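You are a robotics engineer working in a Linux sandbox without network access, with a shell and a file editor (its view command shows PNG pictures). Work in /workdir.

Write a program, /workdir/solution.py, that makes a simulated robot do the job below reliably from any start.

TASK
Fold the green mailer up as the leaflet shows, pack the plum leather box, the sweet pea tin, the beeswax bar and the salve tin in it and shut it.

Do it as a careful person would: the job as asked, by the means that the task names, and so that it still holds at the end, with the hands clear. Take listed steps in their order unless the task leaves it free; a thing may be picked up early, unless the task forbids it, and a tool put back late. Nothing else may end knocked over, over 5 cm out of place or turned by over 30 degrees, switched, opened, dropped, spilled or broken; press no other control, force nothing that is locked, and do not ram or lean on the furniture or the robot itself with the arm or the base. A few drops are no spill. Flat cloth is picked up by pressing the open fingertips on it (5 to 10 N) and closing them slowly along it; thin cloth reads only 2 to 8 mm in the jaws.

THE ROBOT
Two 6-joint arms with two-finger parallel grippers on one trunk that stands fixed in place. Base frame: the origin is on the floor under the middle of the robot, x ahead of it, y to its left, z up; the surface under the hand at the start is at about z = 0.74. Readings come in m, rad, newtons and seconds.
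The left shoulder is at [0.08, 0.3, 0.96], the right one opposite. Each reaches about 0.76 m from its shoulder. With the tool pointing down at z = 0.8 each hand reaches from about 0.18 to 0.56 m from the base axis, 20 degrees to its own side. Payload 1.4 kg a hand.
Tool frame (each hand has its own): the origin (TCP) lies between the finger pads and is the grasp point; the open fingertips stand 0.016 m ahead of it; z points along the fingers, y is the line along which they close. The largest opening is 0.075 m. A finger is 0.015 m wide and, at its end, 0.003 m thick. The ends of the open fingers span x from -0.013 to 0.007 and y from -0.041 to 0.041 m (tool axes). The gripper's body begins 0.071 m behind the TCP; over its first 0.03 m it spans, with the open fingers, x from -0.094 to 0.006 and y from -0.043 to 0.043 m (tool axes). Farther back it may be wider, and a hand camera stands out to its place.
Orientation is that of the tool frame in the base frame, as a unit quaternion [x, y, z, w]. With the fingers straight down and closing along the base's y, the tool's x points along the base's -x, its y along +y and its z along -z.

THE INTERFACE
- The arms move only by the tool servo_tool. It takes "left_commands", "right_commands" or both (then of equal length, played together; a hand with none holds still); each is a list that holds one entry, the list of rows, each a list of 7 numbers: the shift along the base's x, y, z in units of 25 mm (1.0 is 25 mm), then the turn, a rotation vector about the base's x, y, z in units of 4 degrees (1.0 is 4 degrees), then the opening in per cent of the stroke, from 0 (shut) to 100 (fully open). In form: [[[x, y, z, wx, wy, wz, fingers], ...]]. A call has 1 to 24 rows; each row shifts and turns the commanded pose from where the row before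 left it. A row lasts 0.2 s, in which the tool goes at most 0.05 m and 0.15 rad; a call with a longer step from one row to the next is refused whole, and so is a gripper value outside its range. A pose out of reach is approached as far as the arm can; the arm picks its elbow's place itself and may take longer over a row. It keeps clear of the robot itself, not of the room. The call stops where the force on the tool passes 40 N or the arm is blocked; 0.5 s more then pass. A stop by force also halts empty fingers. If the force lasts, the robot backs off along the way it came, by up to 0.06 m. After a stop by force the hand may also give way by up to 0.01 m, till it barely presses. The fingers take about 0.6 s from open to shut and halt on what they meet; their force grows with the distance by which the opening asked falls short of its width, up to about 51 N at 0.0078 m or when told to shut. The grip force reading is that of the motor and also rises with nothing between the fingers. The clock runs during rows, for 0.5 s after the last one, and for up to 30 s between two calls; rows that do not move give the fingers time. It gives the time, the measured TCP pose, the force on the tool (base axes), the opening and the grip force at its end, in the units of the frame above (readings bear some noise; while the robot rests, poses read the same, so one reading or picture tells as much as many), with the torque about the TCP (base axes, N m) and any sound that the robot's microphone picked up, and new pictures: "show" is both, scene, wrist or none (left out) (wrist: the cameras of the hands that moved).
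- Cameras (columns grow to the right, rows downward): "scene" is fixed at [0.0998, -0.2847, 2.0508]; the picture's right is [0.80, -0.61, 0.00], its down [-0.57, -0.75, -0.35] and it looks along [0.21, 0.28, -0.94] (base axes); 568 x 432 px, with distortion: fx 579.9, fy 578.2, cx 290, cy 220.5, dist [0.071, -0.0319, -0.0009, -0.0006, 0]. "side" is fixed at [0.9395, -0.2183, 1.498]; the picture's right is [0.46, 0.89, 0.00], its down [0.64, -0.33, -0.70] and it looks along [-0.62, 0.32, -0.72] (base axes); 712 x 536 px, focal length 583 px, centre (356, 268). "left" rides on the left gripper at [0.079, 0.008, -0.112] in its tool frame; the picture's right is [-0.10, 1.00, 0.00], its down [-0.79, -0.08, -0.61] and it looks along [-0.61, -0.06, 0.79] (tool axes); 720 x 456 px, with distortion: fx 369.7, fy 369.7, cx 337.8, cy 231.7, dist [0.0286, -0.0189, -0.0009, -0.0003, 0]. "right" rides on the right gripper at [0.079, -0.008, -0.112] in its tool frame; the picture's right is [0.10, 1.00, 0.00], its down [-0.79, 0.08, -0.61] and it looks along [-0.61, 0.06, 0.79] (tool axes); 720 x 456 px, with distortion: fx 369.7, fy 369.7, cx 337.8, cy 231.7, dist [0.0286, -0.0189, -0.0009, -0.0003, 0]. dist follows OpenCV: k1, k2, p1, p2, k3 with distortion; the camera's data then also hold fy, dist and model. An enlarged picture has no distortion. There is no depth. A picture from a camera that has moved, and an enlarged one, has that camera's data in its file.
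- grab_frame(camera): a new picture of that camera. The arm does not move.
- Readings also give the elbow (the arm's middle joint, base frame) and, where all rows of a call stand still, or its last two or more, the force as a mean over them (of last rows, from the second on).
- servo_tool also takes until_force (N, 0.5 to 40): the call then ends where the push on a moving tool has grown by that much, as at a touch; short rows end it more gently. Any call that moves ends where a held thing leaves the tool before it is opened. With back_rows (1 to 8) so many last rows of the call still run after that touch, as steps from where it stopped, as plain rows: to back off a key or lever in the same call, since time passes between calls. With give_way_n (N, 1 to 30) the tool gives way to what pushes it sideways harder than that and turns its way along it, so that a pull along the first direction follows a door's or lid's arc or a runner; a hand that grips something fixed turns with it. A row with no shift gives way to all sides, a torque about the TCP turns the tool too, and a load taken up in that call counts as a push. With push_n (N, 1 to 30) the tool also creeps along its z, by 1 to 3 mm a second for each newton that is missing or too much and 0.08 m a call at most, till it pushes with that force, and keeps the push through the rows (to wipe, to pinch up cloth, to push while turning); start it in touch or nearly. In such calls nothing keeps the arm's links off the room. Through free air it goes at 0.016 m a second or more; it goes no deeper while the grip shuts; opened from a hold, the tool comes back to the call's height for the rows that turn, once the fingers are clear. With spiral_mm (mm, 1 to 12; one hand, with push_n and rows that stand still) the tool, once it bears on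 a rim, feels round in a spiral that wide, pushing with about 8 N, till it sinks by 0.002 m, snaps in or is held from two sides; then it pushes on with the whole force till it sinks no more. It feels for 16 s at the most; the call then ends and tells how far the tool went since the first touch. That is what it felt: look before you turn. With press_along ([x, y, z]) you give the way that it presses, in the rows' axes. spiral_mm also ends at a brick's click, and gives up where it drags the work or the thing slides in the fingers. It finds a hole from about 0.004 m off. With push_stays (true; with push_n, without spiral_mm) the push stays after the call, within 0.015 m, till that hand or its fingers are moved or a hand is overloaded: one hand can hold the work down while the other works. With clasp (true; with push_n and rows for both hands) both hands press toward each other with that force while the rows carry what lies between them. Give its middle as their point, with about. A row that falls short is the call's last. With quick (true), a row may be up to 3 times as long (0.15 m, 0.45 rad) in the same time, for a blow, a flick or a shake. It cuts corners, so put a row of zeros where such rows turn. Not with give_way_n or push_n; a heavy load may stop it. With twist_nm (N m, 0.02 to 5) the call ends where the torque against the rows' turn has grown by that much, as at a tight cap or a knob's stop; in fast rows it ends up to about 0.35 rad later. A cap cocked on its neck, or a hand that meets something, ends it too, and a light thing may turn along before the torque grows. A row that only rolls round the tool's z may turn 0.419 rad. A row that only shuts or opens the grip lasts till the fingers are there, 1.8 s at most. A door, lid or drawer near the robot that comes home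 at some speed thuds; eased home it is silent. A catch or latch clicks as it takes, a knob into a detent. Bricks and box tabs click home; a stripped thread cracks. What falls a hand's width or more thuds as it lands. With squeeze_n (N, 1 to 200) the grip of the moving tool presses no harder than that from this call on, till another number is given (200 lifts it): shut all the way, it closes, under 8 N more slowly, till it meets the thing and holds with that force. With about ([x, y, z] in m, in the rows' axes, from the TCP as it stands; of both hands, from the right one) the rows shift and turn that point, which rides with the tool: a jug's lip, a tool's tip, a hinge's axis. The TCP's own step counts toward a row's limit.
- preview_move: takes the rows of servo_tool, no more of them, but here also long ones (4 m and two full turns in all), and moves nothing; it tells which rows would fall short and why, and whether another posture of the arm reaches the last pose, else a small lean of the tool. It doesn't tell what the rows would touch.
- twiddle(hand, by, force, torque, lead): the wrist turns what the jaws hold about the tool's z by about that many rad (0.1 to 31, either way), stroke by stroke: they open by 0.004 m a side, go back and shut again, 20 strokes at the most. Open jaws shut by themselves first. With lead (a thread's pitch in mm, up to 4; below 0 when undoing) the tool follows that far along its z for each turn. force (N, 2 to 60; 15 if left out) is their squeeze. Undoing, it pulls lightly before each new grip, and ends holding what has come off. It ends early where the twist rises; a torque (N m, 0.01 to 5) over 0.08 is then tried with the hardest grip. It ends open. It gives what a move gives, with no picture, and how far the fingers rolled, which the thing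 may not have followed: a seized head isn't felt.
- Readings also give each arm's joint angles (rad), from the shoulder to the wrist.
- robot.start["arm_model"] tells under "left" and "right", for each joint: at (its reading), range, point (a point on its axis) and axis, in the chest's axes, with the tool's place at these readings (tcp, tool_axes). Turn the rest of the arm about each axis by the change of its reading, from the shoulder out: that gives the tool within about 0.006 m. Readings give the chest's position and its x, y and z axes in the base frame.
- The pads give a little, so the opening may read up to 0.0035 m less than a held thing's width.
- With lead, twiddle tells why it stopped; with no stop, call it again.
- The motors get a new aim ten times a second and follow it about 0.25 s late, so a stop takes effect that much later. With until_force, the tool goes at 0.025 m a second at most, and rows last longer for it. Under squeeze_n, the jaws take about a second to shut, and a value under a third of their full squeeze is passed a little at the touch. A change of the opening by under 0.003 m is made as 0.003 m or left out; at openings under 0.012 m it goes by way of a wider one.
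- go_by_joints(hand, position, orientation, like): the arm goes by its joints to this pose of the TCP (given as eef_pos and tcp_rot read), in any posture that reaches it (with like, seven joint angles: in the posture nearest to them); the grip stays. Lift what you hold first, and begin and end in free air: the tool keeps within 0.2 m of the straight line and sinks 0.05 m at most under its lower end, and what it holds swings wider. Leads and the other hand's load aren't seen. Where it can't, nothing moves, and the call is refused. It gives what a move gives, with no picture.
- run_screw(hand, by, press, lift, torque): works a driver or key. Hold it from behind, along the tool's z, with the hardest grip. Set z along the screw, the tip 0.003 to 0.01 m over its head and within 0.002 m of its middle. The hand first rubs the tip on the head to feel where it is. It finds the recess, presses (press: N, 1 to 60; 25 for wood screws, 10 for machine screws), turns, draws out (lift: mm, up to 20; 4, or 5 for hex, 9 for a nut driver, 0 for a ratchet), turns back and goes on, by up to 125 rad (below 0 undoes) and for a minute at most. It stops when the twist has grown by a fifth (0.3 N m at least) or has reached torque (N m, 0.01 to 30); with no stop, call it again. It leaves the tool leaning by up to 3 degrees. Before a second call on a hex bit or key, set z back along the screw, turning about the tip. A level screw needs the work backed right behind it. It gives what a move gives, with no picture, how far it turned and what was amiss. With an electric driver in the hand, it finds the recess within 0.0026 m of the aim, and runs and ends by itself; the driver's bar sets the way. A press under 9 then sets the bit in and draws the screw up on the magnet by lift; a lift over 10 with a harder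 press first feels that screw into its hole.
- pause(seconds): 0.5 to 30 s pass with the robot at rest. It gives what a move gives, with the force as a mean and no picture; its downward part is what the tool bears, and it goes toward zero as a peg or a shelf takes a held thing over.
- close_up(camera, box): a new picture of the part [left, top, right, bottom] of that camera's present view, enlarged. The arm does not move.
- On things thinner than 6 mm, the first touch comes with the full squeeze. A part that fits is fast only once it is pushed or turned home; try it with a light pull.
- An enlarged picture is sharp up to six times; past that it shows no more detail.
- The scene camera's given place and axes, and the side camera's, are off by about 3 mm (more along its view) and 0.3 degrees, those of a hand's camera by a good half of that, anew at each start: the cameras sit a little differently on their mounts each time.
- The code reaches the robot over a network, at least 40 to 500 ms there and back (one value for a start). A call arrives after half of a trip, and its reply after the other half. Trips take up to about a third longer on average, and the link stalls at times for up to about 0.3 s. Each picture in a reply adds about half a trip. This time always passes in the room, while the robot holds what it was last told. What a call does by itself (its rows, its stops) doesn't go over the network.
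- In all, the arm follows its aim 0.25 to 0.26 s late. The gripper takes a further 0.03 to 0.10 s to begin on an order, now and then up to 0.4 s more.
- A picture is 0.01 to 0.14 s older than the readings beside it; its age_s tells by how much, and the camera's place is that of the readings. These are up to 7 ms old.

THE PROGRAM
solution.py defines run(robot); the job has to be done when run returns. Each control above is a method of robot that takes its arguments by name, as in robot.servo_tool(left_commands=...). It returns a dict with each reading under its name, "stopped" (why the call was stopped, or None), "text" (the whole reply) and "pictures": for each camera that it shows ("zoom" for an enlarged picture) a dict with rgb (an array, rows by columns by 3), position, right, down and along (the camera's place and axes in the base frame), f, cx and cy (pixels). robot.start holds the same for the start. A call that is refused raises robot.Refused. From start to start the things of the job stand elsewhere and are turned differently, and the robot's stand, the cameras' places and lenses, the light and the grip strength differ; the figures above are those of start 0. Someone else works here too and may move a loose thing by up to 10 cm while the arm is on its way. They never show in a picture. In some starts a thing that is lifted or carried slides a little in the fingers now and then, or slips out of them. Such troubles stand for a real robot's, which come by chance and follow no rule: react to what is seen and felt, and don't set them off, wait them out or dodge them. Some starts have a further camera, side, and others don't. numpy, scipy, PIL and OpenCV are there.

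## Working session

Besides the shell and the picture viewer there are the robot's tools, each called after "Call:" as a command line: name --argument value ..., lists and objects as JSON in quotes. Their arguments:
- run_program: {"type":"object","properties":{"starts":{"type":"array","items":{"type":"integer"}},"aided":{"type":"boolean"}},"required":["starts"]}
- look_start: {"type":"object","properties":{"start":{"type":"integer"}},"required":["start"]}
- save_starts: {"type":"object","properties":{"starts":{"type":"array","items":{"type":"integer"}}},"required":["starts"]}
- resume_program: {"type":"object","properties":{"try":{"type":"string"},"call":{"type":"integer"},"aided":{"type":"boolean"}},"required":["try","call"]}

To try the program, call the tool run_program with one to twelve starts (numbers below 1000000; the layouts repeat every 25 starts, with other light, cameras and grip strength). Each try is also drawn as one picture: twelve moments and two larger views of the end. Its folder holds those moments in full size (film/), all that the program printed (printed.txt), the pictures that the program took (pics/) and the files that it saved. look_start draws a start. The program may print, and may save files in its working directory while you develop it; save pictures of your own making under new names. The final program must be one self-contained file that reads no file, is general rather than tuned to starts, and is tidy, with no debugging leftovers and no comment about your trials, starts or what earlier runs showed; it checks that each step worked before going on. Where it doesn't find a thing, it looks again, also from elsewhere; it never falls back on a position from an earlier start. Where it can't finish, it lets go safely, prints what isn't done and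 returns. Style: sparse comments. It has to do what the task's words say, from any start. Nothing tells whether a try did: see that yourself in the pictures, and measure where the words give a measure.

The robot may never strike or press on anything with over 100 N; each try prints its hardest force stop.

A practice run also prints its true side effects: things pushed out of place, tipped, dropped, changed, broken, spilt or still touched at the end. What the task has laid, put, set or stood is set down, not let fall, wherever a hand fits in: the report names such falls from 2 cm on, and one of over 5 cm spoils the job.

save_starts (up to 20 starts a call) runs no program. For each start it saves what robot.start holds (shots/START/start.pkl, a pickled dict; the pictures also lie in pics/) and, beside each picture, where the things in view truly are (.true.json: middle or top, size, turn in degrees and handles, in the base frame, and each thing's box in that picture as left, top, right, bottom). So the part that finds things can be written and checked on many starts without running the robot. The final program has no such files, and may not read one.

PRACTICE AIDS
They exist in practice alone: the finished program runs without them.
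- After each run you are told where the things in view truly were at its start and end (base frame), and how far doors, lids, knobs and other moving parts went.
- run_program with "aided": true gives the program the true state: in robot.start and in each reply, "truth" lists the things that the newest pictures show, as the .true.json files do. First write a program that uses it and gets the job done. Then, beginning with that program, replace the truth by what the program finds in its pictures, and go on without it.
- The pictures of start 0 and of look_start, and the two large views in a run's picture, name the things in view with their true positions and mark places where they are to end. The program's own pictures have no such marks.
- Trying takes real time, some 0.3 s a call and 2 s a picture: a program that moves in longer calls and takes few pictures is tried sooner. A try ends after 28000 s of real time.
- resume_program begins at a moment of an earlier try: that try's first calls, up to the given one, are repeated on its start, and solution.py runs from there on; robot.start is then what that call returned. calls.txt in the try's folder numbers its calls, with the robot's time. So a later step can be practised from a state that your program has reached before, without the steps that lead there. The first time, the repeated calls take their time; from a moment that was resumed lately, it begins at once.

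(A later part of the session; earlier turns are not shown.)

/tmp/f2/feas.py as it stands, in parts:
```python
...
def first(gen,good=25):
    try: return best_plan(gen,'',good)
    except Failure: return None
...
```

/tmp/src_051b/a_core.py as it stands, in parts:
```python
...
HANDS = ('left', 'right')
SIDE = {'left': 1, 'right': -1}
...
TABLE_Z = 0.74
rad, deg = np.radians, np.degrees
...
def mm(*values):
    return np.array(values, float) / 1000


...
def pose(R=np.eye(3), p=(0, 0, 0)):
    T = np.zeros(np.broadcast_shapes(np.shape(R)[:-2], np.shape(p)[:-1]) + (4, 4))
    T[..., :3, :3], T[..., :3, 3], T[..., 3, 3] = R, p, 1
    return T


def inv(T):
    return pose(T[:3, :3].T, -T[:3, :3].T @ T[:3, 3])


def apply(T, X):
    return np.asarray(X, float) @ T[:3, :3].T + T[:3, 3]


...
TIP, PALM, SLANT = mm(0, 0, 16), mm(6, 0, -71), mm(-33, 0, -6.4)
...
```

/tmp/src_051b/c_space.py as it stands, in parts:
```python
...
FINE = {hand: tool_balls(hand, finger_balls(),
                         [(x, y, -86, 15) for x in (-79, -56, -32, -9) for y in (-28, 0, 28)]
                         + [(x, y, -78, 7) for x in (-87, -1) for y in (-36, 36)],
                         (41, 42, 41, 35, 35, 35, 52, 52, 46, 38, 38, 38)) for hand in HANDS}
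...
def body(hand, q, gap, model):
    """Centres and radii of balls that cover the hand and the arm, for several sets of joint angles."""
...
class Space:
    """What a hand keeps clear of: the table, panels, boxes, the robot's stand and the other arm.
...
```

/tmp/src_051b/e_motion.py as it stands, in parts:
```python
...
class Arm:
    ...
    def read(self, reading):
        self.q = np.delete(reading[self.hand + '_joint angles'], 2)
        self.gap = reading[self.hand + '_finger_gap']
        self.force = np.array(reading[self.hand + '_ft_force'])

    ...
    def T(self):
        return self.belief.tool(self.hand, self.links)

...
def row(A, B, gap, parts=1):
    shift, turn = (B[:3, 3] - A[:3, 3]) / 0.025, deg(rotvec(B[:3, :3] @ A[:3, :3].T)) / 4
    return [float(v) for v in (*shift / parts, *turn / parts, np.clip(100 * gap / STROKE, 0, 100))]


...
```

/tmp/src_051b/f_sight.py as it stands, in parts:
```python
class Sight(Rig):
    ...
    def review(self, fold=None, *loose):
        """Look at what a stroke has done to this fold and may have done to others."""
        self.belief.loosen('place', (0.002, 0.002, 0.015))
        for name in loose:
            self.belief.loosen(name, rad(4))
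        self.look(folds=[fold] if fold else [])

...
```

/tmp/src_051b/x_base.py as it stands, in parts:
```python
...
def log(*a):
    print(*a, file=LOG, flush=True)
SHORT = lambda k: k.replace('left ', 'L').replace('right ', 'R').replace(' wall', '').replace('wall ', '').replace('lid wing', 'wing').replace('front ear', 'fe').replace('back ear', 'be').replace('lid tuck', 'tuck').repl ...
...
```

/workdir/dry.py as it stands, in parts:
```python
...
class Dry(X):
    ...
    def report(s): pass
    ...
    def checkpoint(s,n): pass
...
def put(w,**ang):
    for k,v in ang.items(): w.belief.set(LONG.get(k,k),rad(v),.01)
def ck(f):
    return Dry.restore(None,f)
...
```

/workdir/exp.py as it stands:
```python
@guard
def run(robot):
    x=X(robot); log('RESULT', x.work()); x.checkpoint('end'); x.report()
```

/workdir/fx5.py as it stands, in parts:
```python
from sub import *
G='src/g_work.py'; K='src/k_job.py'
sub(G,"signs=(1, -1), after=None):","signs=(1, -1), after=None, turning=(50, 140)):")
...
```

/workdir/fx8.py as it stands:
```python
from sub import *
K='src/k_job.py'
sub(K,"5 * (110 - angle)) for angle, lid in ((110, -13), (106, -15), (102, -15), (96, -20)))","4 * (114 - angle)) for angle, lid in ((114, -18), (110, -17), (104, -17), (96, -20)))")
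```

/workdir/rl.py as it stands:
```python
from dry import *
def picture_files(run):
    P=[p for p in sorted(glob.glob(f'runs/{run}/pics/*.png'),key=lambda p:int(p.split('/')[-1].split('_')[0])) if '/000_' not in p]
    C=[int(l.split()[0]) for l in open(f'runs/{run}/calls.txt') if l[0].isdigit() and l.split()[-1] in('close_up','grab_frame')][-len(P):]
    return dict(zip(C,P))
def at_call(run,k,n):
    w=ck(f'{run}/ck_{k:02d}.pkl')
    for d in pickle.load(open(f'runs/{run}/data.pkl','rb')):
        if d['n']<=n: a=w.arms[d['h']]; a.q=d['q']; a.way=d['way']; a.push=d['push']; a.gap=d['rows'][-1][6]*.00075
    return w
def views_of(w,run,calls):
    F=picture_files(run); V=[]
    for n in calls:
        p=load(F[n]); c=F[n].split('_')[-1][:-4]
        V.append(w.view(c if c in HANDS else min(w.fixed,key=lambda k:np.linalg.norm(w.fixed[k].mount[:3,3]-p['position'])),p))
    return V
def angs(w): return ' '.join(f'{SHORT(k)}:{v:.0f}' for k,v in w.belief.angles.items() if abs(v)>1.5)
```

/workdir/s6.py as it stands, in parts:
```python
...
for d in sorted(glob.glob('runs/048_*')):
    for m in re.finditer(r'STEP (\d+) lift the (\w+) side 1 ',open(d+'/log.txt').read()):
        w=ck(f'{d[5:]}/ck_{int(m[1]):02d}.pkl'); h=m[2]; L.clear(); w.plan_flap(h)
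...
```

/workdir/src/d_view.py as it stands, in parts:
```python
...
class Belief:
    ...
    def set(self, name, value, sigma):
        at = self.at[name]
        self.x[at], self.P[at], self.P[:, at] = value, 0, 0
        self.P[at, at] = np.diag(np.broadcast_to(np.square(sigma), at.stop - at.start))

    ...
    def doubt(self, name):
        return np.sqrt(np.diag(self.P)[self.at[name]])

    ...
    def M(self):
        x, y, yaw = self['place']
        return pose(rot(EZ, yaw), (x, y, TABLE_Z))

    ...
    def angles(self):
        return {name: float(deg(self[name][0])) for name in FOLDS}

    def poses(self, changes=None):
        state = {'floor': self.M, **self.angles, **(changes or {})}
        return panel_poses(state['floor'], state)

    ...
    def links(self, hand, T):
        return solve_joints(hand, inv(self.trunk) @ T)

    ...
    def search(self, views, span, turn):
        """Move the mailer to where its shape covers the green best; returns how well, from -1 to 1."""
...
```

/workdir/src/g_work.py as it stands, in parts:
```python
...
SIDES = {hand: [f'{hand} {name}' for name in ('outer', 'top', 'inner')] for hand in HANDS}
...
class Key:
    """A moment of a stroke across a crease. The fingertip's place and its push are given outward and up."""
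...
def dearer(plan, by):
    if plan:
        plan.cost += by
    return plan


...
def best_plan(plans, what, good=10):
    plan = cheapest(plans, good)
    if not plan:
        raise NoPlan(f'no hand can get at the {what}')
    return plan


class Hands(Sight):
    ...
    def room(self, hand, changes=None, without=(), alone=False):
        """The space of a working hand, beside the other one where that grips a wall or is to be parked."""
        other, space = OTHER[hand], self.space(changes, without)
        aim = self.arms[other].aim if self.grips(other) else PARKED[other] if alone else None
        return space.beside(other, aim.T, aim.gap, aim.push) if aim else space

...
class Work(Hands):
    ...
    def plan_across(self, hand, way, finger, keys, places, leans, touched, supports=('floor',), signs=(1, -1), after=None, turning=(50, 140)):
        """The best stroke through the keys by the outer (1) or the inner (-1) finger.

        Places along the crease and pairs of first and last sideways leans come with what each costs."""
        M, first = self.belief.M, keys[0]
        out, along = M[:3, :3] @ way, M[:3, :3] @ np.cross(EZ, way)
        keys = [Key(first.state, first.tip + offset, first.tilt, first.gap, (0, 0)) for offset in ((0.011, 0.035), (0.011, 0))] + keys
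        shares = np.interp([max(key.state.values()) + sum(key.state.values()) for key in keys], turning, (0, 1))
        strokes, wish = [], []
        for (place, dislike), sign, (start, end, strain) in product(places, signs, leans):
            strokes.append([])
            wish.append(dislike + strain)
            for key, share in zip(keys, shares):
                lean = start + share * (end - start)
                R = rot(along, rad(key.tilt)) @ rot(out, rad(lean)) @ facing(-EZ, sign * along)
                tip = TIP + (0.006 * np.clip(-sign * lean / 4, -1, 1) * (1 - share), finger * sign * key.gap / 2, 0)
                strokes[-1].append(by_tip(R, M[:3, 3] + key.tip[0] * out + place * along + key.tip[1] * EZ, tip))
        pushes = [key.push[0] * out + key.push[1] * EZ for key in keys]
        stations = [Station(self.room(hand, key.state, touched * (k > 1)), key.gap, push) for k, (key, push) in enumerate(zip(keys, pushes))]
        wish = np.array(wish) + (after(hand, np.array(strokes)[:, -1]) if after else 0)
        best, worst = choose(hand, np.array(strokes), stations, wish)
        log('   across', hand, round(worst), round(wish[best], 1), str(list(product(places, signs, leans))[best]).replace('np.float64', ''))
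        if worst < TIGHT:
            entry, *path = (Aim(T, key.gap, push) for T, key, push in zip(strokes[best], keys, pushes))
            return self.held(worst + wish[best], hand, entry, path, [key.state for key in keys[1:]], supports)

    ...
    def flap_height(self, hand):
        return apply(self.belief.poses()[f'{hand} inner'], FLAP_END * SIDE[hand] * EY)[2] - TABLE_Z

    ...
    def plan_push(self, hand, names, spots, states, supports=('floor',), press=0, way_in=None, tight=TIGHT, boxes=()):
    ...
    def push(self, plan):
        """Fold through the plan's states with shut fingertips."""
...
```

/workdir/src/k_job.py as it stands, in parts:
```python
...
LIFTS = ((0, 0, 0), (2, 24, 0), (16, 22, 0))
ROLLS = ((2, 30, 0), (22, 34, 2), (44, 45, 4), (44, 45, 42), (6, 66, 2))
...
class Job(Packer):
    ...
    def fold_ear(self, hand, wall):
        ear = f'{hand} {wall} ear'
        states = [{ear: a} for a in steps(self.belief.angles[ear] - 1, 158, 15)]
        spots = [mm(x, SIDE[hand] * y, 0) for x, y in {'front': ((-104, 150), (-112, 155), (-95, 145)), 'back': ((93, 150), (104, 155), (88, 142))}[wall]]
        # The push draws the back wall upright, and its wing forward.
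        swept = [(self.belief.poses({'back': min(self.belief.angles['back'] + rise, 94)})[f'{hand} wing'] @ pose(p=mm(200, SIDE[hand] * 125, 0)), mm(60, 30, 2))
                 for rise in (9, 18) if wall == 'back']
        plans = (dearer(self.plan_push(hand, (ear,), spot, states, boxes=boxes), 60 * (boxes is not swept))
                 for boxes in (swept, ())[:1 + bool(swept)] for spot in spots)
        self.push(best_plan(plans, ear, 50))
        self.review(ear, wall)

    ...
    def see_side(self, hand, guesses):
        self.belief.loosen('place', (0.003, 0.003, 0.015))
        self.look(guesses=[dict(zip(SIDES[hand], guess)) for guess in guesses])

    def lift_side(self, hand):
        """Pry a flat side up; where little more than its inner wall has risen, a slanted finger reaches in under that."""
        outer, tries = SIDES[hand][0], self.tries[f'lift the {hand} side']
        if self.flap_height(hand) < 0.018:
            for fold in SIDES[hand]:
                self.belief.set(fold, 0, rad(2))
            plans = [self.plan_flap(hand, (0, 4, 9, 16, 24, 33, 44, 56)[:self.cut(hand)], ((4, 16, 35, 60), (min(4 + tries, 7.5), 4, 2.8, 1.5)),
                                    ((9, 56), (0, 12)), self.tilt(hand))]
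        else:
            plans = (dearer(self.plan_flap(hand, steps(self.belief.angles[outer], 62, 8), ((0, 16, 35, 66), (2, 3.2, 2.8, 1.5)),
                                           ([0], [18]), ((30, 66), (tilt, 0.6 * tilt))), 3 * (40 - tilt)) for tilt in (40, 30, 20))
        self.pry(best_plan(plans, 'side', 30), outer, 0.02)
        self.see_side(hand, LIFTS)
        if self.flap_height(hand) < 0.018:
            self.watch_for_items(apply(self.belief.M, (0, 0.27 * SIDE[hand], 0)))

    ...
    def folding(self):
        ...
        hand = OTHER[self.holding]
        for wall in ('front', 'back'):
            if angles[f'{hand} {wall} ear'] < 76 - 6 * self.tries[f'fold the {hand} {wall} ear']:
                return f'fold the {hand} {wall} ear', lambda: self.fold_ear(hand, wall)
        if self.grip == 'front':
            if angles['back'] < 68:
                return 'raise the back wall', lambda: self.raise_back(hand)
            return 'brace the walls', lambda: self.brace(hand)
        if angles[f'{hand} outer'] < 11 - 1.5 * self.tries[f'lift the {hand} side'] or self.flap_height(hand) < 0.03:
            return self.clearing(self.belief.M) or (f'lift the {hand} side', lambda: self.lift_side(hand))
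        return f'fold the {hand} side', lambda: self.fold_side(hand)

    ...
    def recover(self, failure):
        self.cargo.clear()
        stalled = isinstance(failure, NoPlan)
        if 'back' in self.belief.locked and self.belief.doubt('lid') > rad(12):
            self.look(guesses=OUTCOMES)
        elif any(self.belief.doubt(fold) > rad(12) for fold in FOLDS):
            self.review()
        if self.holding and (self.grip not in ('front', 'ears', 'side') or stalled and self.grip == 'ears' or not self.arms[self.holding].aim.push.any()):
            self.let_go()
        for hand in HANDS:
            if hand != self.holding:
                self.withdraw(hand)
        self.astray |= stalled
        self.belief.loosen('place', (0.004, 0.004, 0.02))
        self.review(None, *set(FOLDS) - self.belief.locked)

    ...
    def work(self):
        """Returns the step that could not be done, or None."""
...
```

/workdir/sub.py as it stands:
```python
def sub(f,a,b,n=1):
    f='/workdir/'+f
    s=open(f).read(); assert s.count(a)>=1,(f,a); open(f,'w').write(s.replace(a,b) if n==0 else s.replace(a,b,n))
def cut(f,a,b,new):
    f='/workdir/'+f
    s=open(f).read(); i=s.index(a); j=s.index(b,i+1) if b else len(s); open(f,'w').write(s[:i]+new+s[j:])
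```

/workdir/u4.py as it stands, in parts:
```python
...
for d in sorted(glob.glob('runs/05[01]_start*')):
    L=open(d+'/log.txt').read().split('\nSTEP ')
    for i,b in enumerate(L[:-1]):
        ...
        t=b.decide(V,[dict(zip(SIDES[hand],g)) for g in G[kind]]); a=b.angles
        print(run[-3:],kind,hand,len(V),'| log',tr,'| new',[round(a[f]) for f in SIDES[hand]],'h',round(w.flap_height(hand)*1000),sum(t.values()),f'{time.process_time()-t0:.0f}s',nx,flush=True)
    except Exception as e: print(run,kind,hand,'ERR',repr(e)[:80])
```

```bash
cd /workdir; python3 - <<'EOF'
from sub import *
f='src/k_job.py'
sub(f,"(0, 4, 9, 16, 24, 33, 44, 56)[:self.cut(hand)]","(0, 4, 9, 16, 24, 33, 44, 56)")
sub(f,"((9, 56), (0, 12)), self.tilt(hand))]","((9, 56), (0, 12)), ([0], [6]))]")
cut(f,"        # The push draws the back wall upright","        self.review(ear, wall)",'''        cares = [((), 0)]
        if wall == 'back':
            # The push draws the back wall upright, and its wing forward.
            wings = [self.belief.poses({'back': min(self.belief.angles['back'] + rise, 94)})[f'{hand} wing'] for rise in (9, 18)]
            cares = [([(T @ pose(p=mm(200, SIDE[hand] * 125, 0)), mm(60, 30, 2)) for T in wings], 0), ((), 60)]
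        plans = (dearer(self.plan_push(hand, (ear,), spot, states, boxes=boxes), extra) for boxes, extra in cares for spot in spots)
        self.push(best_plan(plans, ear, 50))
''')
EOF
sed -n 50,62p src/b_model.py; ./mk.sh exp.py; cat > u5.py <<'EOF'
from rl import *
import re
cases=[]
for d in sorted(glob.glob('runs/051_start*')):
    for m in re.finditer(r'STEP (\d+) fold the (\w+) back ear 1',open(d+'/log.txt').read()): cases.append((d[5:],int(m[1]),m[2]))
for run,k,hand in cases[int(sys.argv[1])::2]:
    w=ck(f'{run}/ck_{k:02d}.pkl'); out=[]; orig=w.plan_push; t0=time.process_time()
    def pp(*a,**kw):
        p=orig(*a,**kw); out.append((len(kw['boxes']),None if p is None else (round(p.cost),round(p.path[2].T[2,0],1)))); return p
    w.plan_push=pp; w.push=lambda p:out.append(('took',round(p.cost))); w.review=lambda *a:0
    try: w.fold_ear(hand,'back')
    except Exception as e: out.append(repr(e))
    print(run[-3:],hand,round(w.belief.angles['back']),str(out).replace('np.float64',''),f'{time.process_time()-t0:.0f}s',flush=True)
EOF
export OMP_NUM_THREADS=1; (python3 u5.py 0 > o1 2>&1 & python3 u5.py 1 > o2 2>&1; wait); sort o1 o2
```

```text
    for hand, s in SIDE.items():
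        for name, parent, at, outline in (
                ('front ear', 'front', 104.8, [(-x, y) for x, y in ear]),
                ('back ear', 'back', 104.8, ear),
                ('outer', 'floor', 108.2, wide([(68, 108.2), (68, 176.3)])),
                ('top', hand + ' outer', 176.3, wide([(64, 176.3), (64, 183.1)])),
                ('inner', hand + ' top', 183.1, wide([(62.8, 183.1), (60.5, 248.3)])),
                ('wing', 'lid', 96, [(137, 96), (139, 106.5), (143, 115), (151, 126), (162.3, 136.3),
                                     (191.8, 155.2), (235.8, 155.2), (257.6, 96)])):
            panels[f'{hand} {name}'] = Panel(parent, (0, s * at), s * EX, [(x, s * y) for x, y in outline])
    for name, panel in panels.items():
        outside = (panel.spots + 0.0007 * panel.normals)[:, :2]
        panel.cut = np.all([other.beyond(outside) > 0 for other in panels.values() if other is not panel], 0)
302 left 74 [(2, (9, (0.3))), ('took', 9)] 3s
302 right 88 [(2, (0, (0.6))), ('took', 0)] 3s
303 left 74 [(2, (4, (0.3))), ('took', 4)] 2s
303 right 88 [(2, (4, (0.6))), ('took', 4)] 3s
306 left 74 [(2, (12, (0.4))), ('took', 12)] 2s
306 right 88 [(2, (0, (0.7))), ('took', 0)] 3s
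307 left 89 [(2, (2, (0.6))), ('took', 2)] 3s
307 right 69 [(2, (2, (0.1))), ('took', 2)] 2s
309 left 90 [(2, (0, (0.7))), ('took', 0)] 2s
309 right 72 [(2, (0, (0.2))), ('took', 0)] 2s
312 right 71 [(2, (1, (-0.4))), ('took', 1)] 2s
314 left 89 [(2, (0, (0.6))), ('took', 0)] 2s
314 right 74 [(2, (1, (0.4))), ('took', 1)] 2s
316 left 90 [(2, (0, (0.7))), ('took', 0)] 2s
316 right 70 [(2, (1, (0.1))), ('took', 1)] 2s
318 left 69 [(2, (2, (-0.5))), ('took', 2)] 2s
318 right 87 [(2, (2, (0.7))), ('took', 2)] 2s
319 left 88 [(2, (1, (0.6))), ('took', 1)] 3s
319 right 69 [(2, (0, (0.2))), ('took', 0)] 2s
321 left 88 [(2, (0, (0.6))), ('took', 0)] 3s
321 right 66 [(2, (0, (0.2))), ('took', 0)] 2s
324 left 67 [(2, (0, (-0.1))), ('took', 0)] 2s
324 right 88 [(2, (2, (0.3))), ('took', 2)] 2s
```

```bash
cd /workdir; awk '/^STEP.*fold the right back ear 1/{f=1} /^STEP.*brace the walls 1/{f=0} f' runs/051_start312/log.txt | cut -c1-250 | head -24; cat > u6.py <<'EOF'
from rl import *
import re
k=int(re.search(r'STEP (\d+) fold the right back ear 1',open('runs/051_start312/log.txt').read())[1])
for ghost in (0,1):
    w=ck(f'051_start312/ck_{k:02d}.pkl'); got=[]; w.push=got.append; w.review=lambda *a:0
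    if not ghost:
        orig=w.plan_push; w.plan_push=lambda *a,**kw: orig(*a)
    w.fold_ear('right','back'); p=got[0]; M=w.belief.M
    for aim,st in zip([p.entry]+p.path,[p.states[0]]+p.states):
        X,r=body('right',w.belief.links('right',aim.T[None]),0,FINE); X=apply(w.belief.trunk,X[0]); row=[]
        for b in (71,80,89,95):
            sp=Space(w.belief,{'right wing':w.belief.poses({'back':b})['right wing']},[],{}); rm=sp.room(X,.1)-r; rm[X[:,2]-TABLE_Z<.03]=1; row.append(round(1000*rm.min()))
        R=M[:3,:3].T@aim.T[:3,:3]
        print(round(list(st.values())[0]),(apply(inv(M)@aim.T,TIP)*1000).round(),'z',R[:,2].round(2),'x',R[:,0].round(2),row)
EOF
python3 u6.py
```

```text
STEP 8 fold the right back ear 1 place [ 0.389 -0.087 -3.165] left front
CHECKPOINT 08 160 t=282.3 18:06:21 cpu 50
161 294s r [104, -180, 55] e[3, -19, 21] F[0, 0, 2] g0  
162 295s r [99, -160, 32] e[-2, 1, -2] F[-1, -1, 2] g0  
   LOOK [153, 102] 163 295s dM [-1.4, -1.3] 0.1  Lbe:-6? Lfe:1 Linner:0?(-2) Louter:1 Ltop:1(2) Lwing:1? Rbe:-3 Rfe:90 Rinner:1(-2) Rtop:1(3) back:72 front:85 lid:1?
164 298s r [88, -149, 20] e[0, 1, -2] F[4, -3, -2] g0  
165 301s r [86, -87, 42] e[28, -23, 9] F[-3, -10, 4] g0  
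   MID 166 301s dM [7.4, 21.2] 7.1  Lbe:-6? Lfe:1 Linner:0?(-2) Ltop:1(2) Lwing:1? Rbe:43(-2) Rfe:89 Rinner:1(-2) Rtop:1(3) Rwing:101(0) back:93(72) front:86 lid:1?
      force right [  2.7   9.5 -12.2] ff [ 1.4  0.6 -0.5]
167 304s r [25, -139, 50] e[0, -1, -1] F[3, 0, -2] g0  
   LOOK [739, 610] 171 304s dM [-1.6, -0.9] 0.1  Lbe:-6? Lfe:1 Linner:0?(-2) Ltop:1(3) Lwing:1? Rbe:19(21) Rfe:89 Rinner:1(-2) Rtop:1(4) Rwing:54 back:93?(77) front:88 lid:1?
STEP 9 fold the right back ear 2 place [ 0.387 -0.073 -2.117] left front
CHECKPOINT 09 171 t=304.4 18:08:34 cpu 56
172 318s r [21, -143, 86] e[-56, 19, 49] F[-4, 3, 1] g0  
173 323s r [76, -161, 34] e[-1, 1, -1] F[0, 0, 1] g0  
   LOOK [107, 100] 174 323s dM [-0.9, -0.8] 0.3  Lbe:-6? Lfe:1 Linner:0?(-2) Ltop:1(3) Lwing:1? Rbe:19 Rfe:89 Rinner:1(-2) Rtop:1(5) Rwing:54 back:93?(77) front:88 lid:1?
175 325s r [62, -149, 29] e[0, 0, -1] F[2, -2, -3] g0  
176 328s r [58, -64, 37] e[5, 0, 5] F[0, -1, 3] g0  
   MID 177 328s dM [-0.9, -0.8] 0.3  Lbe:-6? Lfe:1 Linner:0?(-2) Ltop:1(3) Lwing:1? Rbe:150(19) Rfe:89 Rinner:1(-2) Rtop:1(5) Rwing:53 back:60(77) front:88
      force right [-0.  -0.  -0.6] ff [ 1.4  0.6 -0.3]
178 332s r [37, -145, 51] e[0, 1, 1] F[0, 1, -2] g0  
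   LOOK [792, 740] 182 332s dM [-1.3, -0.7] 0.1  Lbe:-6? Lfe:1 Linner:0?(-3) Ltop:1(3) Lwing:1? Rbe:80 Rfe:89 Rinner:1(-3) Rtop:1(5) Rwing:53 back:60? front:88
STEP 10 raise the back wall 1 place [ 0.386 -0.073 -2.125] left front
CHECKPOINT 10 182 t=331.5 18:11:05 cpu 62
-4 [ 101. -161.   34.] z [ 0.01  0.83 -0.56] x [-0.58 -0.46 -0.68] [24, 27, 27, 27]
-4 [  88. -149.   22.] z [ 0.01  0.83 -0.56] x [-0.58 -0.46 -0.68] [14, 15, 15, 15]
11 [  74. -151.   27.] z [ 0.01  0.84 -0.55] x [-0.61 -0.43 -0.67] [11, 18, 18, 18]
26 [  60. -147.   32.] z [ 0.02  0.84 -0.54] x [-0.54 -0.44 -0.72] [10, 7, 15, 18]
41 [  50. -142.   35.] z [ 0.03  0.83 -0.55] x [-0.45 -0.48 -0.75] [13, 1, 3, 6]
55 [  42. -135.   37.] z [ 0.05  0.83 -0.56] x [-0.42 -0.49 -0.77] [18, 3, -6, -1]
70 [  36. -125.   39.] z [ 0.05  0.83 -0.56] x [-0.32 -0.51 -0.8 ] [17, 4, -6, -7]
85 [  33. -114.   41.] z [ 0.05  0.82 -0.58] x [-0.25 -0.55 -0.8 ] [24, 0, -8, -13]
99 [  32. -102.   41.] z [ 0.06  0.81 -0.58] x [-0.17 -0.56 -0.81] [28, 8, -15, -6]
114 [ 34. -91.  40.] z [ 0.06  0.8  -0.6 ] x [-0.09 -0.59 -0.8 ] [23, 11, -11, -13]
129 [ 39. -80.  39.] z [ 0.08  0.76 -0.64] x [ 0.02 -0.65 -0.76] [19, 4, -6, -13]
143 [ 46. -71.  36.] z [ 0.1   0.74 -0.67] x [ 0.09 -0.68 -0.73] [19, 3, -12, -11]
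158 [ 56. -64.  33.] z [ 0.13  0.71 -0.69] x [ 0.13 -0.7  -0.7 ] [13, -3, -15, -15]
-4 [ 107. -162.   27.] z [ 0.31  0.87 -0.37] x [-0.94  0.23 -0.25] [27, 27, 27, 27]
-4 [  92. -149.   21.] z [ 0.31  0.87 -0.37] x [-0.94  0.23 -0.25] [21, 21, 21, 21]
11 [  78. -151.   26.] z [ 0.33  0.87 -0.37] x [-0.93  0.23 -0.29] [24, 24, 24, 24]
26 [  63. -149.   30.] z [ 0.34  0.86 -0.37] x [-0.9   0.19 -0.4 ] [19, 19, 19, 19]
41 [  52. -143.   34.] z [ 0.38  0.81 -0.44] x [-0.83  0.1  -0.55] [20, 20, 20, 20]
55 [  43. -135.   37.] z [ 0.43  0.77 -0.47] x [-0.75  0.02 -0.66] [18, 18, 18, 18]
70 [  36. -124.   40.] z [ 0.47  0.74 -0.48] x [-0.65 -0.08 -0.76] [14, 14, 12, 2]
85 [  33. -113.   41.] z [ 0.49  0.69 -0.53] x [-0.55 -0.22 -0.8 ] [19, 19, 13, -1]
99 [  32. -102.   41.] z [ 0.52  0.66 -0.55] x [-0.41 -0.37 -0.83] [21, 21, 13, -3]
114 [ 34. -91.  40.] z [ 0.5   0.65 -0.57] x [-0.31 -0.47 -0.82] [24, 24, 17, 0]
129 [ 39. -80.  39.] z [ 0.49  0.65 -0.58] x [-0.21 -0.56 -0.8 ] [28, 28, 18, 0]
143 [ 47. -71.  36.] z [ 0.48  0.64 -0.6 ] x [-0.15 -0.61 -0.78] [30, 30, 15, -3]
158 [ 56. -64.  33.] z [ 0.48  0.63 -0.61] x [-0.07 -0.66 -0.75] [29, 29, 15, 0]
```

```bash
cd /workdir; sed -i 's/for rise in (9, 18)\]/for rise in (10, 21)]/' src/k_job.py; ./mk.sh exp.py; cat > u7.py <<'EOF'
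from rl import *
import re
cases=[]
for d in sorted(glob.glob('runs/051_start*')):
    for m in re.finditer(r'STEP (\d+) lift the (\w+) side 1',open(d+'/log.txt').read()): cases.append((d[5:],int(m[1]),m[2]))
for run,k,hand in cases[int(sys.argv[1])::2]:
    row=[]
    for st in ((1,20,0),(5,39,2),(9,24,0),(6,66,2),None):
        w=ck(f'{run}/ck_{k:02d}.pkl'); out=[]; orig=w.plan_flap; t0=time.process_time()
        for f,a in zip(SIDES[hand],st or (0,0,0)): w.belief.set(f,rad(a),.02)
        def pp(*a):
            a=list(a)
            if st is None: a[-1]=((4,16,33,56),(6,20,24,14))
            p=orig(*a); out.append(None if p is None else round(p.cost)); return p
        w.plan_flap=pp; w.pry=lambda *a:0; w.see_side=lambda *a:0; w.watch_for_items=lambda *a:0
        try: w.lift_side(hand)
        except Exception as e: out.append(repr(e)[:12])
        row.append(out)
    print(run[-3:],hand,row,flush=True)
EOF
export OMP_NUM_THREADS=1; (python3 u7.py 0 > o1 2>&1 & python3 u7.py 1 > o2 2>&1; wait); sort o1 o2;  (python3 u5.py 0 > o1 2>&1 & python3 u5.py 1 > o2 2>&1; wait); sort o1 o2 | cut -c1-80
```

```text
302 left [[0], [2], [0], [2], [2]]
302 right [[0], [2], [0], [2], [2]]
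303 left [[0], [2], [0], [2], [1]]
303 right [[0], [2], [0], [2], [1]]
306 left [[0], [2], [0], [2], [2]]
306 right [[2], [2], [2], [2], [2]]
307 left [[2], [2], [2], [2], [2]]
307 right [[2], [2], [2], [2], [2]]
309 left [[2], [4], [2], [4], [2]]
309 right [[0], [2], [0], [2], [2]]
314 left [[2], [2], [2], [2], [2]]
314 right [[2], [2], [2], [4], [2]]
316 left [[2], [2], [2], [2], [2]]
316 right [[11], [2], [2], [2], [2]]
318 left [[0], [2], [0], [2], [0]]
318 right [[0], [2], [0], [2], [0]]
319 left [[2], [2], [2], [2], [2]]
319 right [[2], [2], [2], [2], [2]]
321 left [[1], [2], [1], [2], [2]]
321 right [[1], [2], [1], [2], [2]]
324 right [[0], [2], [0], [2], [2]]
302 left 74 [(2, (7, (0.2))), ('took', 7)] 2s
302 right 88 [(2, (0, (0.6))), ('took', 0)] 3s
303 left 74 [(2, (10, (0.3))), ('took', 10)] 3s
303 right 88 [(2, (4, (0.6))), ('took', 4)] 3s
306 left 74 [(2, (14, (0.0))), ('took', 14)] 3s
306 right 88 [(2, (0, (0.7))), ('took', 0)] 3s
307 left 89 [(2, (2, (0.6))), ('took', 2)] 2s
307 right 69 [(2, (0, (0.1))), ('took', 0)] 2s
309 left 90 [(2, (0, (0.7))), ('took', 0)] 3s
309 right 72 [(2, (0, (0.1))), ('took', 0)] 3s
312 right 71 [(2, (11, (0.6))), ('took', 11)] 2s
314 left 89 [(2, (0, (0.6))), ('took', 0)] 3s
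314 right 74 [(2, (0, (0.0))), ('took', 0)] 2s
316 left 90 [(2, (0, (0.7))), ('took', 0)] 3s
316 right 70 [(2, (2, (0.2))), ('took', 2)] 2s
318 left 69 [(2, (1, (0.4))), ('took', 1)] 3s
318 right 87 [(2, (2, (0.7))), ('took', 2)] 3s
319 left 88 [(2, (1, (0.6))), ('took', 1)] 3s
319 right 69 [(2, (0, (0.6))), ('took', 0)] 3s
321 left 88 [(2, (0, (0.6))), ('took', 0)] 3s
321 right 66 [(2, (0, (0.2))), ('took', 0)] 3s
324 left 67 [(2, (1, (-0.3))), ('took', 1)] 3s
324 right 88 [(2, (2, (0.3))), ('took', 2)] 3s
```

```bash
cd /workdir; python3 - <<'EOF'
from sub import *
f='src/g_work.py'
sub(f,"""        keys = [Key(first.state, first.tip + offset, first.tilt, first.gap, (0, 0)) for offset in ((0.011, 0.035), (0.011, 0))] + keys
""","""        slant = np.tan(rad(max(first.tilt - 11, 0)))
        keys = [Key(first.state, first.tip + (0.011 + (0.018 + z) * slant, z), first.tilt, first.gap, (0, 0)) for z in (0.035, 0)] + keys
""")
EOF
cat > exp.py <<'EOF'
class Y(X):
    def plan_flap(s, hand, angles, force, depth, tilt):
        if isinstance(angles, tuple):
            if hand == 'left': tilt = ((4, 16, 33, 56), (6, 20, 24, 14))
            elif s.tries['lift the right side'] == 1 and not -.035 < s.home[1] < .042 and not -.08 < s.home[1] < -.065: angles = angles[:5]; log('   SHORT LIFT')
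        else: log('   DEEP LIFT')
        return super().plan_flap(hand, angles, force, depth, tilt)
@guard
def run(robot):
    x=Y(robot); log('RESULT', x.work()); x.checkpoint('end'); x.report()
EOF
./mk.sh exp.py; cat dry.py | cut -c1-220
```

```text
"""kinematic dry run of the job"""
import sys,glob,pickle,json,time,io,os
os.environ['OMP_NUM_THREADS']=os.environ['OPENBLAS_NUM_THREADS']='1'
from util import load,truth,Image
for _f in sorted(glob.glob('/workdir/src/[a-w]_*.py')): exec(compile(open(_f).read(),_f,'exec'))
exec(compile(open('/workdir/src/x_base.py').read().replace("open('log.txt', 'w')","sys.stdout"),'x_base','exec'))
_d=open('/workdir/dev.py').read(); exec(_d[_d.index('def true_M'):])
VERB=[0]
def log(*a):
    if VERB[0]: print(*a)
class Fake:
    class Refused(Exception): pass
    def __init__(s,st): s.start=pickle.load(open(f'/workdir/shots/{st}/start.pkl','rb'))
class Dry(X):
    noise=0; width=.04; hist=()
    def move(s,paths,step=.025,turn=.11,rest=0,**k):
        P={h:spread(s.arms[h].aim,p,step,turn) for h,p in paths.items()}
        s.t+=.2*(np.ceil(max(l for l,_ in P.values()))+rest+1)+.8
        for h,(l,at) in P.items():
            a=s.arms[h]; was=a.aim.gap; a.aim=at(1); a.path=s.belief.joints(h,a.aim.T); a.push=a.aim.push; a.q=a.wanted=a.path-slack(loads(h,a.path,a.push),a.way); a.sent=joint_frames(h,a.q)[0]
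            a.gap=a.aim.gap or (a.gap if was==0 else {SQUEEZE:.06,CARRY:s.width,35:.009,40:.002}.get(k.get('squeeze_n'),0))
            if k.get('squeeze_n')==6: s.clicks+=2; a.gap=.009
    def look(s,cameras=None,folds=(),guesses=()):
        s.t+=.4
        if guesses: put(s,lid=91,tuck=90)
        if s.noise and cameras is None: s.belief.x[s.belief.at['place']]+=s.rng.normal(0,s.noise,3)*(1,1,6)
        for name, T in s.packed.items(): s.things[name] = s.belief.M @ T, ITEMS[name].half
        return [],np.array([50.,50.])
    def carry(s,plan,name): s.width=plan.width; super().carry(plan,name)
    def report(s): pass
    def refind(s,*a): pass
    def watch_for_items(s,*a): pass
    def check_contents(s): s.arrange(PARKED); s.checked=True
    def settle(s,*a,**k): pass
    def checkpoint(s,n): pass
    def let_go(s):
        if s.grip in('front','ears') and not s.belief.locked and not s.handing: put(s,front=43)
        super().let_go()
    handing=False
    def hold(s,*a):
        s.handing=True; super().hold(*a); s.handing=False
    def announce(s,what):
        log('STEP',what,round(s.t),s.belief['place']*(1,1,57.3),f'cpu {time.process_time():.0f}')
        s.hist+=(what,)
        if what==s.until: raise SystemExit
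    until=None
    def trouble(s,f):
        s.hist+=('!! '+repr(f),); log(traceback.format_exc()[-600:] if not isinstance(f,Failure) else repr(f))
def mk(st=None,P=None,seed=0,**ang):
    w=Dry(Fake(16 if st is None else st)); M=true_M(st) if P is None else pose(rot(EZ,rad(P[2])),(P[0],P[1],.74))
    w.belief.set('place',(*M[:2,3],heading(M)),.001); w.rng=np.random.default_rng(seed)
    w.home=M[:3,3]; w.edge=w.outline()[:,0].min()-.015
    if st is not None:
        for n,t in truth(st).items():
            if n in ITEM_NAMES: w.things[n]=pose(rot(EZ,rad(t['yaw'])),t['centre']),np.array(t['size'])/2
    w.move({h:[PARKED[h]] for h in HANDS}); put(w,**ang); return w
def put(w,**ang):
    for k,v in ang.items(): w.belief.set(LONG.get(k,k),rad(v),.01)
def ck(f):
    return Dry.restore(None,f)
def pic(w,views=((180,50),(-90,25),(-35,30)),hands=None,state=None,size=.7,text=''):
    H=hands or [(h,a.aim.T,a.aim.gap) for h,a in w.arms.items()]
    return [draw(w.belief.poses(state),H,w.M[:3,3]+.08*EZ,az=az+deg(heading(w.M)),el=el,size=size,boxes=list(w.things.values()),text=text) for az,el in views]
if __name__=='__main__':
    VERB[0]=int(sys.argv[2]) if len(sys.argv)>2 else 0
    for st in eval(sys.argv[1]):
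        w=mk(st); w.noise=float(sys.argv[3]) if len(sys.argv)>3 else 0; c=time.process_time()
        if len(w.things)<4: print(st,'missing',set(ITEMS)-set(w.things)); w.packed={n:pose(p=ITEMS[n].place+.011*EZ) for n in ITEMS if n not in w.things}; w.things.update({n:(pose(p=(2,0,0)),ITEMS[n].half) for n in w.pac
        so=sys.stdout
        r=w.work()
        print(st,r,f't={w.t:.0f} cpu={time.process_time()-c:.0f}',[h for k,h in enumerate(w.hist) if h.startswith(('!!','move')) or h in w.hist[:k]],flush=True)
```

```bash
cd /workdir; python3 - <<'EOF'
from sub import *
f='src/k_job.py'
sub(f,"or self.flap_height(hand) < 0.03:","or self.flap_height(hand) < 0.043:")
sub(f,"""        if 'back' in self.belief.locked and self.belief.doubt('lid') > rad(12):
""","""        for hand in HANDS:
            if self.belief.doubt(f'{hand} outer') > rad(12):
                self.see_side(hand, LIFTS + ROLLS[1:])
        if 'back' in self.belief.locked and self.belief.doubt('lid') > rad(12):
""")
sub('dry.py',"        if guesses: put(s,lid=91,tuck=90)\n","""        if guesses and 'lid' in guesses[0]: put(s,lid=91,tuck=90)
        elif guesses: put(s,**guesses[1 if s.tries['lift the right side']==1 and 'right outer' in guesses[0] else 2])
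""")
EOF
./mk.sh exp.py; export OMP_NUM_THREADS=1; (python3 dry.py "[0,22,13]" 0 0.001 > o1 2>&1 & python3 dry.py "[5,17,23]" 0 0.001 > o2 2>&1; wait); cat o1 o2
```

```text
0 None t=590 cpu=44 ['lift the right side', 'pack item 3 of 4', 'pack item 4 of 4']
22 None t=546 cpu=42 ['lift the right side']
13 None t=585 cpu=41 ['move the beeswax bar aside', 'lift the right side']
5 None t=566 cpu=41 ['lift the right side', 'pack item 4 of 4']
17 None t=590 cpu=36 ['lift the right side', 'pack item 4 of 4']
23 None t=594 cpu=34 ['move the beeswax bar aside', 'lift the right side', 'pack item 4 of 4']
```

```bash
cd /workdir; rm -rf /tmp/src_052; cp -r src /tmp/src_052
tail -12 solution.py
```

```text
        log('END', time.strftime('%X'), f'cpu {time.process_time():.0f}')
    return run
class Y(X):
    def plan_flap(s, hand, angles, force, depth, tilt):
        if isinstance(angles, tuple):
            if hand == 'left': tilt = ((4, 16, 33, 56), (6, 20, 24, 14))
            elif s.tries['lift the right side'] == 1 and not -.035 < s.home[1] < .042 and not -.08 < s.home[1] < -.065: angles = angles[:5]; log('   SHORT LIFT')
        else: log('   DEEP LIFT')
        return super().plan_flap(hand, angles, force, depth, tilt)
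@guard
def run(robot):
    x=Y(robot); log('RESULT', x.work()); x.checkpoint('end'); x.report()
```

Call:
run_program --starts '[309,312,321,324,322,300,305,308,311,313,317,323]' --aided true

```text
start 309: the program ran to its end; ended at 765 s after 457 calls; force stops 0; side effects: none; picture: runs/052_start309/film.png
truly, at the start (base frame, m): green mailer middle [0.378, -0.022, 0.741], turned -75.0 degrees; plum leather box middle [0.583, -0.204, 0.749], turned -156.0 degrees; green mailer inside top [0.382, -0.021, 0.743], turned -75.0 degrees; sweet pea tin middle [0.564, 0.289, 0.748], turned 128.0 degrees; beeswax bar middle [0.404, 0.32, 0.748], turned -41.0 degrees; salve tin middle [0.308, -0.31, 0.749], turned -7.0 degrees; green mailer left outer wall middle [0.341, 0.116, 0.741], turned to 0.0 degrees (shut 90.0, open 0.0); green mailer left wall top middle [0.331, 0.152, 0.741], turned to 0.0 degrees (shut 90.0, open 0.0); green mailer right front ear middle [0.318, -0.178, 0.741], turned to -0.0 degrees (shut 90.0, open 0.0); green mailer left inner wall middle [0.321, 0.187, 0.741], turned to 0.0 degrees (shut 90.0, open 0.0); green mailer left front ear middle [0.247, 0.082, 0.741], turned to -0.0 degrees (shut 90.0, open 0.0); green mailer front wall middle [0.282, -0.048, 0.741], turned to 0.0 degrees (shut 90.0, open 0.0); green mailer right outer wall middle [0.416, -0.159, 0.741], turned to 0.0 degrees (shut 90.0, open 0.0); green mailer left back ear middle [0.439, 0.134, 0.741], turned to 0.0 degrees (shut 90.0, open 0.0); green mailer right wall top middle [0.426, -0.195, 0.741], turned to 0.0 degrees (shut 90.0, open 0.0); green mailer right inner wall middle [0.435, -0.231, 0.741], turned to 0.0 degrees (shut 90.0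, open 0.0)
truly, at the end (base frame, m): green mailer middle [0.407, -0.005, 0.741], turned -91.0 degrees; plum leather box middle [0.407, -0.067, 0.752], turned 179.0 degrees; green mailer inside top [0.411, -0.005, 0.743], turned -91.0 degrees; sweet pea tin middle [0.377, 0.006, 0.751], turned 89.0 degrees; beeswax bar middle [0.409, 0.068, 0.751], turned -1.0 degrees; salve tin middle [0.433, 0.0, 0.752], turned 67.0 degrees; green mailer right wall top middle [0.405, -0.11, 0.81], turned to 89.7 degrees (shut 90.0, open 0.0); green mailer left wall top middle [0.409, 0.101, 0.81], turned to 90.0 degrees (shut 90.0, open 0.0); green mailer right front ear middle [0.368, -0.109, 0.775], turned to 89.6 degrees (shut 90.0, open 0.0); green mailer left front ear middle [0.373, 0.101, 0.775], turned to 89.6 degrees (shut 90.0, open 0.0); green mailer right outer wall middle [0.405, -0.113, 0.776], turned to 89.6 degrees (shut 90.0, open 0.0); green mailer right inner wall middle [0.405, -0.106, 0.776], turned to 89.7 degrees (shut 90.0, open 0.0); green mailer right lid wing middle [0.405, -0.102, 0.782], turned to 89.8 degrees (shut 90.0, open 0.0); green mailer left outer wall middle [0.409, 0.104, 0.776], turned to 89.6 degrees (shut 90.0, open 0.0); green mailer left inner wall middle [0.409, 0.097, 0.776], turned to 89.4 degrees (shut 90.0, open 0.0); green mailer left lid wing middle [0.409, 0.092, 0.782], turned to 89.9 degrees (shut 90.0, open 0.0)
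truly, parts that move: green mailer left outer wall turns from 90 (shut) to 0 (open) degrees: 0 at the start, -0.1 to 90.4 on the way, 89.6 at the end; green mailer left wall top turns from 90 (shut) to 0 (open) degrees: 0 at the start, 0 to 96.1 on the way, 90 at the end; green mailer right front ear turns from 90 (shut) to 0 (open) degrees: -0 at the start, -0 to 166.4 on the way, 89.6 at the end; green mailer left inner wall turns from 90 (shut) to 0 (open) degrees: 0 at the start, -0.1 to 104.6 on the way, 89.4 at the end; green mailer left front ear turns from 90 (shut) to 0 (open) degrees: -0 at the start, -0 to 162 on the way, 89.6 at the end; green mailer front wall turns from 90 (shut) to 0 (open) degrees: 0 at the start, 0 to 89.4 on the way, 89.3 at the end; green mailer right outer wall turns from 90 (shut) to 0 (open) degrees: 0 at the start, -4.4 to 90.2 on the way, 89.6 at the end; green mailer left back ear turns from 90 (shut) to 0 (open) degrees: 0 at the start, -12.9 to 165.9 on the way, 89.6 at the end

start 312: the program ran to its end; ended at 313 s after 179 calls; force stops 1, the hardest at 40 N; side effects: none; picture: runs/052_start312/film.png
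truly, at the start (base frame, m): green mailer middle [0.347, -0.072, 0.741], turned -74.0 degrees; plum leather box middle [0.36, -0.452, 0.749], turned -127.0 degrees; green mailer inside top [0.351, -0.071, 0.743], turned -74.0 degrees; sweet pea tin middle [0.424, 0.213, 0.748], turned 4.0 degrees; beeswax bar middle [0.284, 0.252, 0.748], turned -172.0 degrees; salve tin middle [0.527, -0.305, 0.749], turned 82.0 degrees; green mailer left outer wall middle [0.307, 0.065, 0.741], turned to 0.0 degrees (shut 90.0, open 0.0); green mailer left front ear middle [0.214, 0.03, 0.741], turned to -0.0 degrees (shut 90.0, open 0.0); green mailer left wall top middle [0.297, 0.101, 0.741], turned to 0.0 degrees (shut 90.0, open 0.0); green mailer left inner wall middle [0.286, 0.136, 0.741], turned to 0.0 degrees (shut 90.0, open 0.0); green mailer front wall middle [0.251, -0.1, 0.741], turned to 0.0 degrees (shut 90.0, open 0.0); green mailer left back ear middle [0.404, 0.086, 0.741], turned to 0.0 degrees (shut 90.0, open 0.0); green mailer right front ear middle [0.29, -0.229, 0.741], turned to -0.0 degrees (shut 90.0, open 0.0); green mailer right outer wall middle [0.387, -0.208, 0.741], turned to 0.0 degrees (shut 90.0, open 0.0); green mailer right wall top middle [0.397, -0.244, 0.741], turned to 0.0 degrees (shut 90.0, open 0.0); green mailer right inner wall middle [0.408, -0.28, 0.741], turned to 0.0 degrees (shut 90.0, open 0.0)
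truly, at the end (base frame, m): green mailer middle [0.323, -0.114, 0.741], turned -67.0 degrees; plum leather box middle [0.36, -0.452, 0.749], turned -127.0 degrees; green mailer inside top [0.327, -0.112, 0.743], turned -67.0 degrees; sweet pea tin middle [0.424, 0.213, 0.748], turned 4.0 degrees; beeswax bar middle [0.284, 0.252, 0.748], turned -172.0 degrees; salve tin middle [0.527, -0.305, 0.749], turned 82.0 degrees; green mailer right front ear middle [0.284, -0.274, 0.755], turned to 20.1 degrees (shut 90.0, open 0.0); green mailer right lid wing middle [0.465, -0.187, 0.87], turned to -0.0 degrees (shut 90.0, open 0.0); green mailer right wall top middle [0.392, -0.28, 0.742], turned to 0.0 degrees (shut 90.0, open 0.0); green mailer right outer wall middle [0.378, -0.245, 0.741], turned to -0.0 degrees (shut 90.0, open 0.0); green mailer right inner wall middle [0.406, -0.313, 0.742], turned to -0.0 degrees (shut 90.0, open 0.0); green mailer right back ear middle [0.446, -0.208, 0.773], turned to -2.4 degrees (shut 90.0, open 0.0); green mailer front wall middle [0.231, -0.152, 0.745], turned to 6.3 degrees (shut 90.0, open 0.0); green mailer lid middle [0.418, -0.074, 0.869], turned to 1.2 degrees (shut 90.0, open 0.0); green mailer tuck flap middle [0.441, -0.064, 0.961], turned to -0.0 degrees (shut 90.0, open 0.0); green mailer left lid wing middle [0.37, 0.039, 0.871], turned to 1.2 degrees (shut 90.0, open 0.0)
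truly, parts that move: green mailer left outer wall turns from 90 (shut) to 0 (open) degrees: 0 at the start, 0 to 2.1 on the way, -0 at the end; green mailer left front ear turns from 90 (shut) to 0 (open) degrees: -0 at the start, -0 to 1.3 on the way, 1.2 at the end; green mailer left wall top turns from 90 (shut) to 0 (open) degrees: 0 at the start, 0 to 0.8 on the way, 0.6 at the end; green mailer left inner wall turns from 90 (shut) to 0 (open) degrees: 0 at the start, 0 to 0 on the way, -0 at the end; green mailer front wall turns from 90 (shut) to 0 (open) degrees: 0 at the start, 0 to 6.3 on the way, 6.3 at the end; green mailer left back ear turns from 90 (shut) to 0 (open) degrees: 0 at the start, -11.9 to 0 on the way, -6.3 at the end; green mailer right front ear turns from 90 (shut) to 0 (open) degrees: -0 at the start, -0 to 45.6 on the way, 20.1 at the end; green mailer right outer wall turns from 90 (shut) to 0 (open) degrees: 0 at the start, -8.8 to 0.1 on the way, -0 at the end
Could not start the back wall at this try: the ear did not rise
Could not fold the back wall at this try: a hand was held up (stopped in row 19 (left hand): the force on the tool passed its limit at 40 N (the readings are from after the stop); the commanded pose is now the measured one)
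Could not start the front wall at this try: no hand can get at the front wall
Could not start the front wall at this try: no hand can get at the front wall
Could not start the front wall at this try: no hand can get at the front wall
Could not start the front wall at this try: no hand can get at the front wall
Could not start the front wall at this try: no hand can get at the front wall

start 321: the program ran to its end; ended at 881 s after 520 calls; force stops 0; side effects: none; picture: runs/052_start321/film.png
truly, at the start (base frame, m): green mailer middle [0.363, -0.022, 0.741], turned -92.0 degrees; plum leather box middle [0.32, -0.372, 0.749], turned -61.0 degrees; green mailer inside top [0.367, -0.022, 0.743], turned -92.0 degrees; sweet pea tin middle [0.674, 0.209, 0.748], turned -10.0 degrees; beeswax bar middle [0.3, 0.339, 0.748], turned -36.0 degrees; salve tin middle [0.444, -0.362, 0.749], turned -3.0 degrees; green mailer left front ear middle [0.268, 0.116, 0.741], turned to -0.0 degrees (shut 90.0, open 0.0); green mailer left outer wall middle [0.367, 0.12, 0.741], turned to 0.0 degrees (shut 90.0, open 0.0); green mailer left wall top middle [0.368, 0.158, 0.741], turned to 0.0 degrees (shut 90.0, open 0.0); green mailer left inner wall middle [0.369, 0.195, 0.741], turned to 0.0 degrees (shut 90.0, open 0.0); green mailer front wall middle [0.263, -0.019, 0.741], turned to 0.0 degrees (shut 90.0, open 0.0); green mailer left back ear middle [0.466, 0.11, 0.741], turned to 0.0 degrees (shut 90.0, open 0.0); green mailer right front ear middle [0.26, -0.154, 0.741], turned to -0.0 degrees (shut 90.0, open 0.0); green mailer right wall top middle [0.358, -0.202, 0.741], turned to 0.0 degrees (shut 90.0, open 0.0); green mailer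 right outer wall middle [0.359, -0.164, 0.741], turned to 0.0 degrees (shut 90.0, open 0.0); green mailer right inner wall middle [0.357, -0.239, 0.741], turned to 0.0 degrees (shut 90.0, open 0.0)
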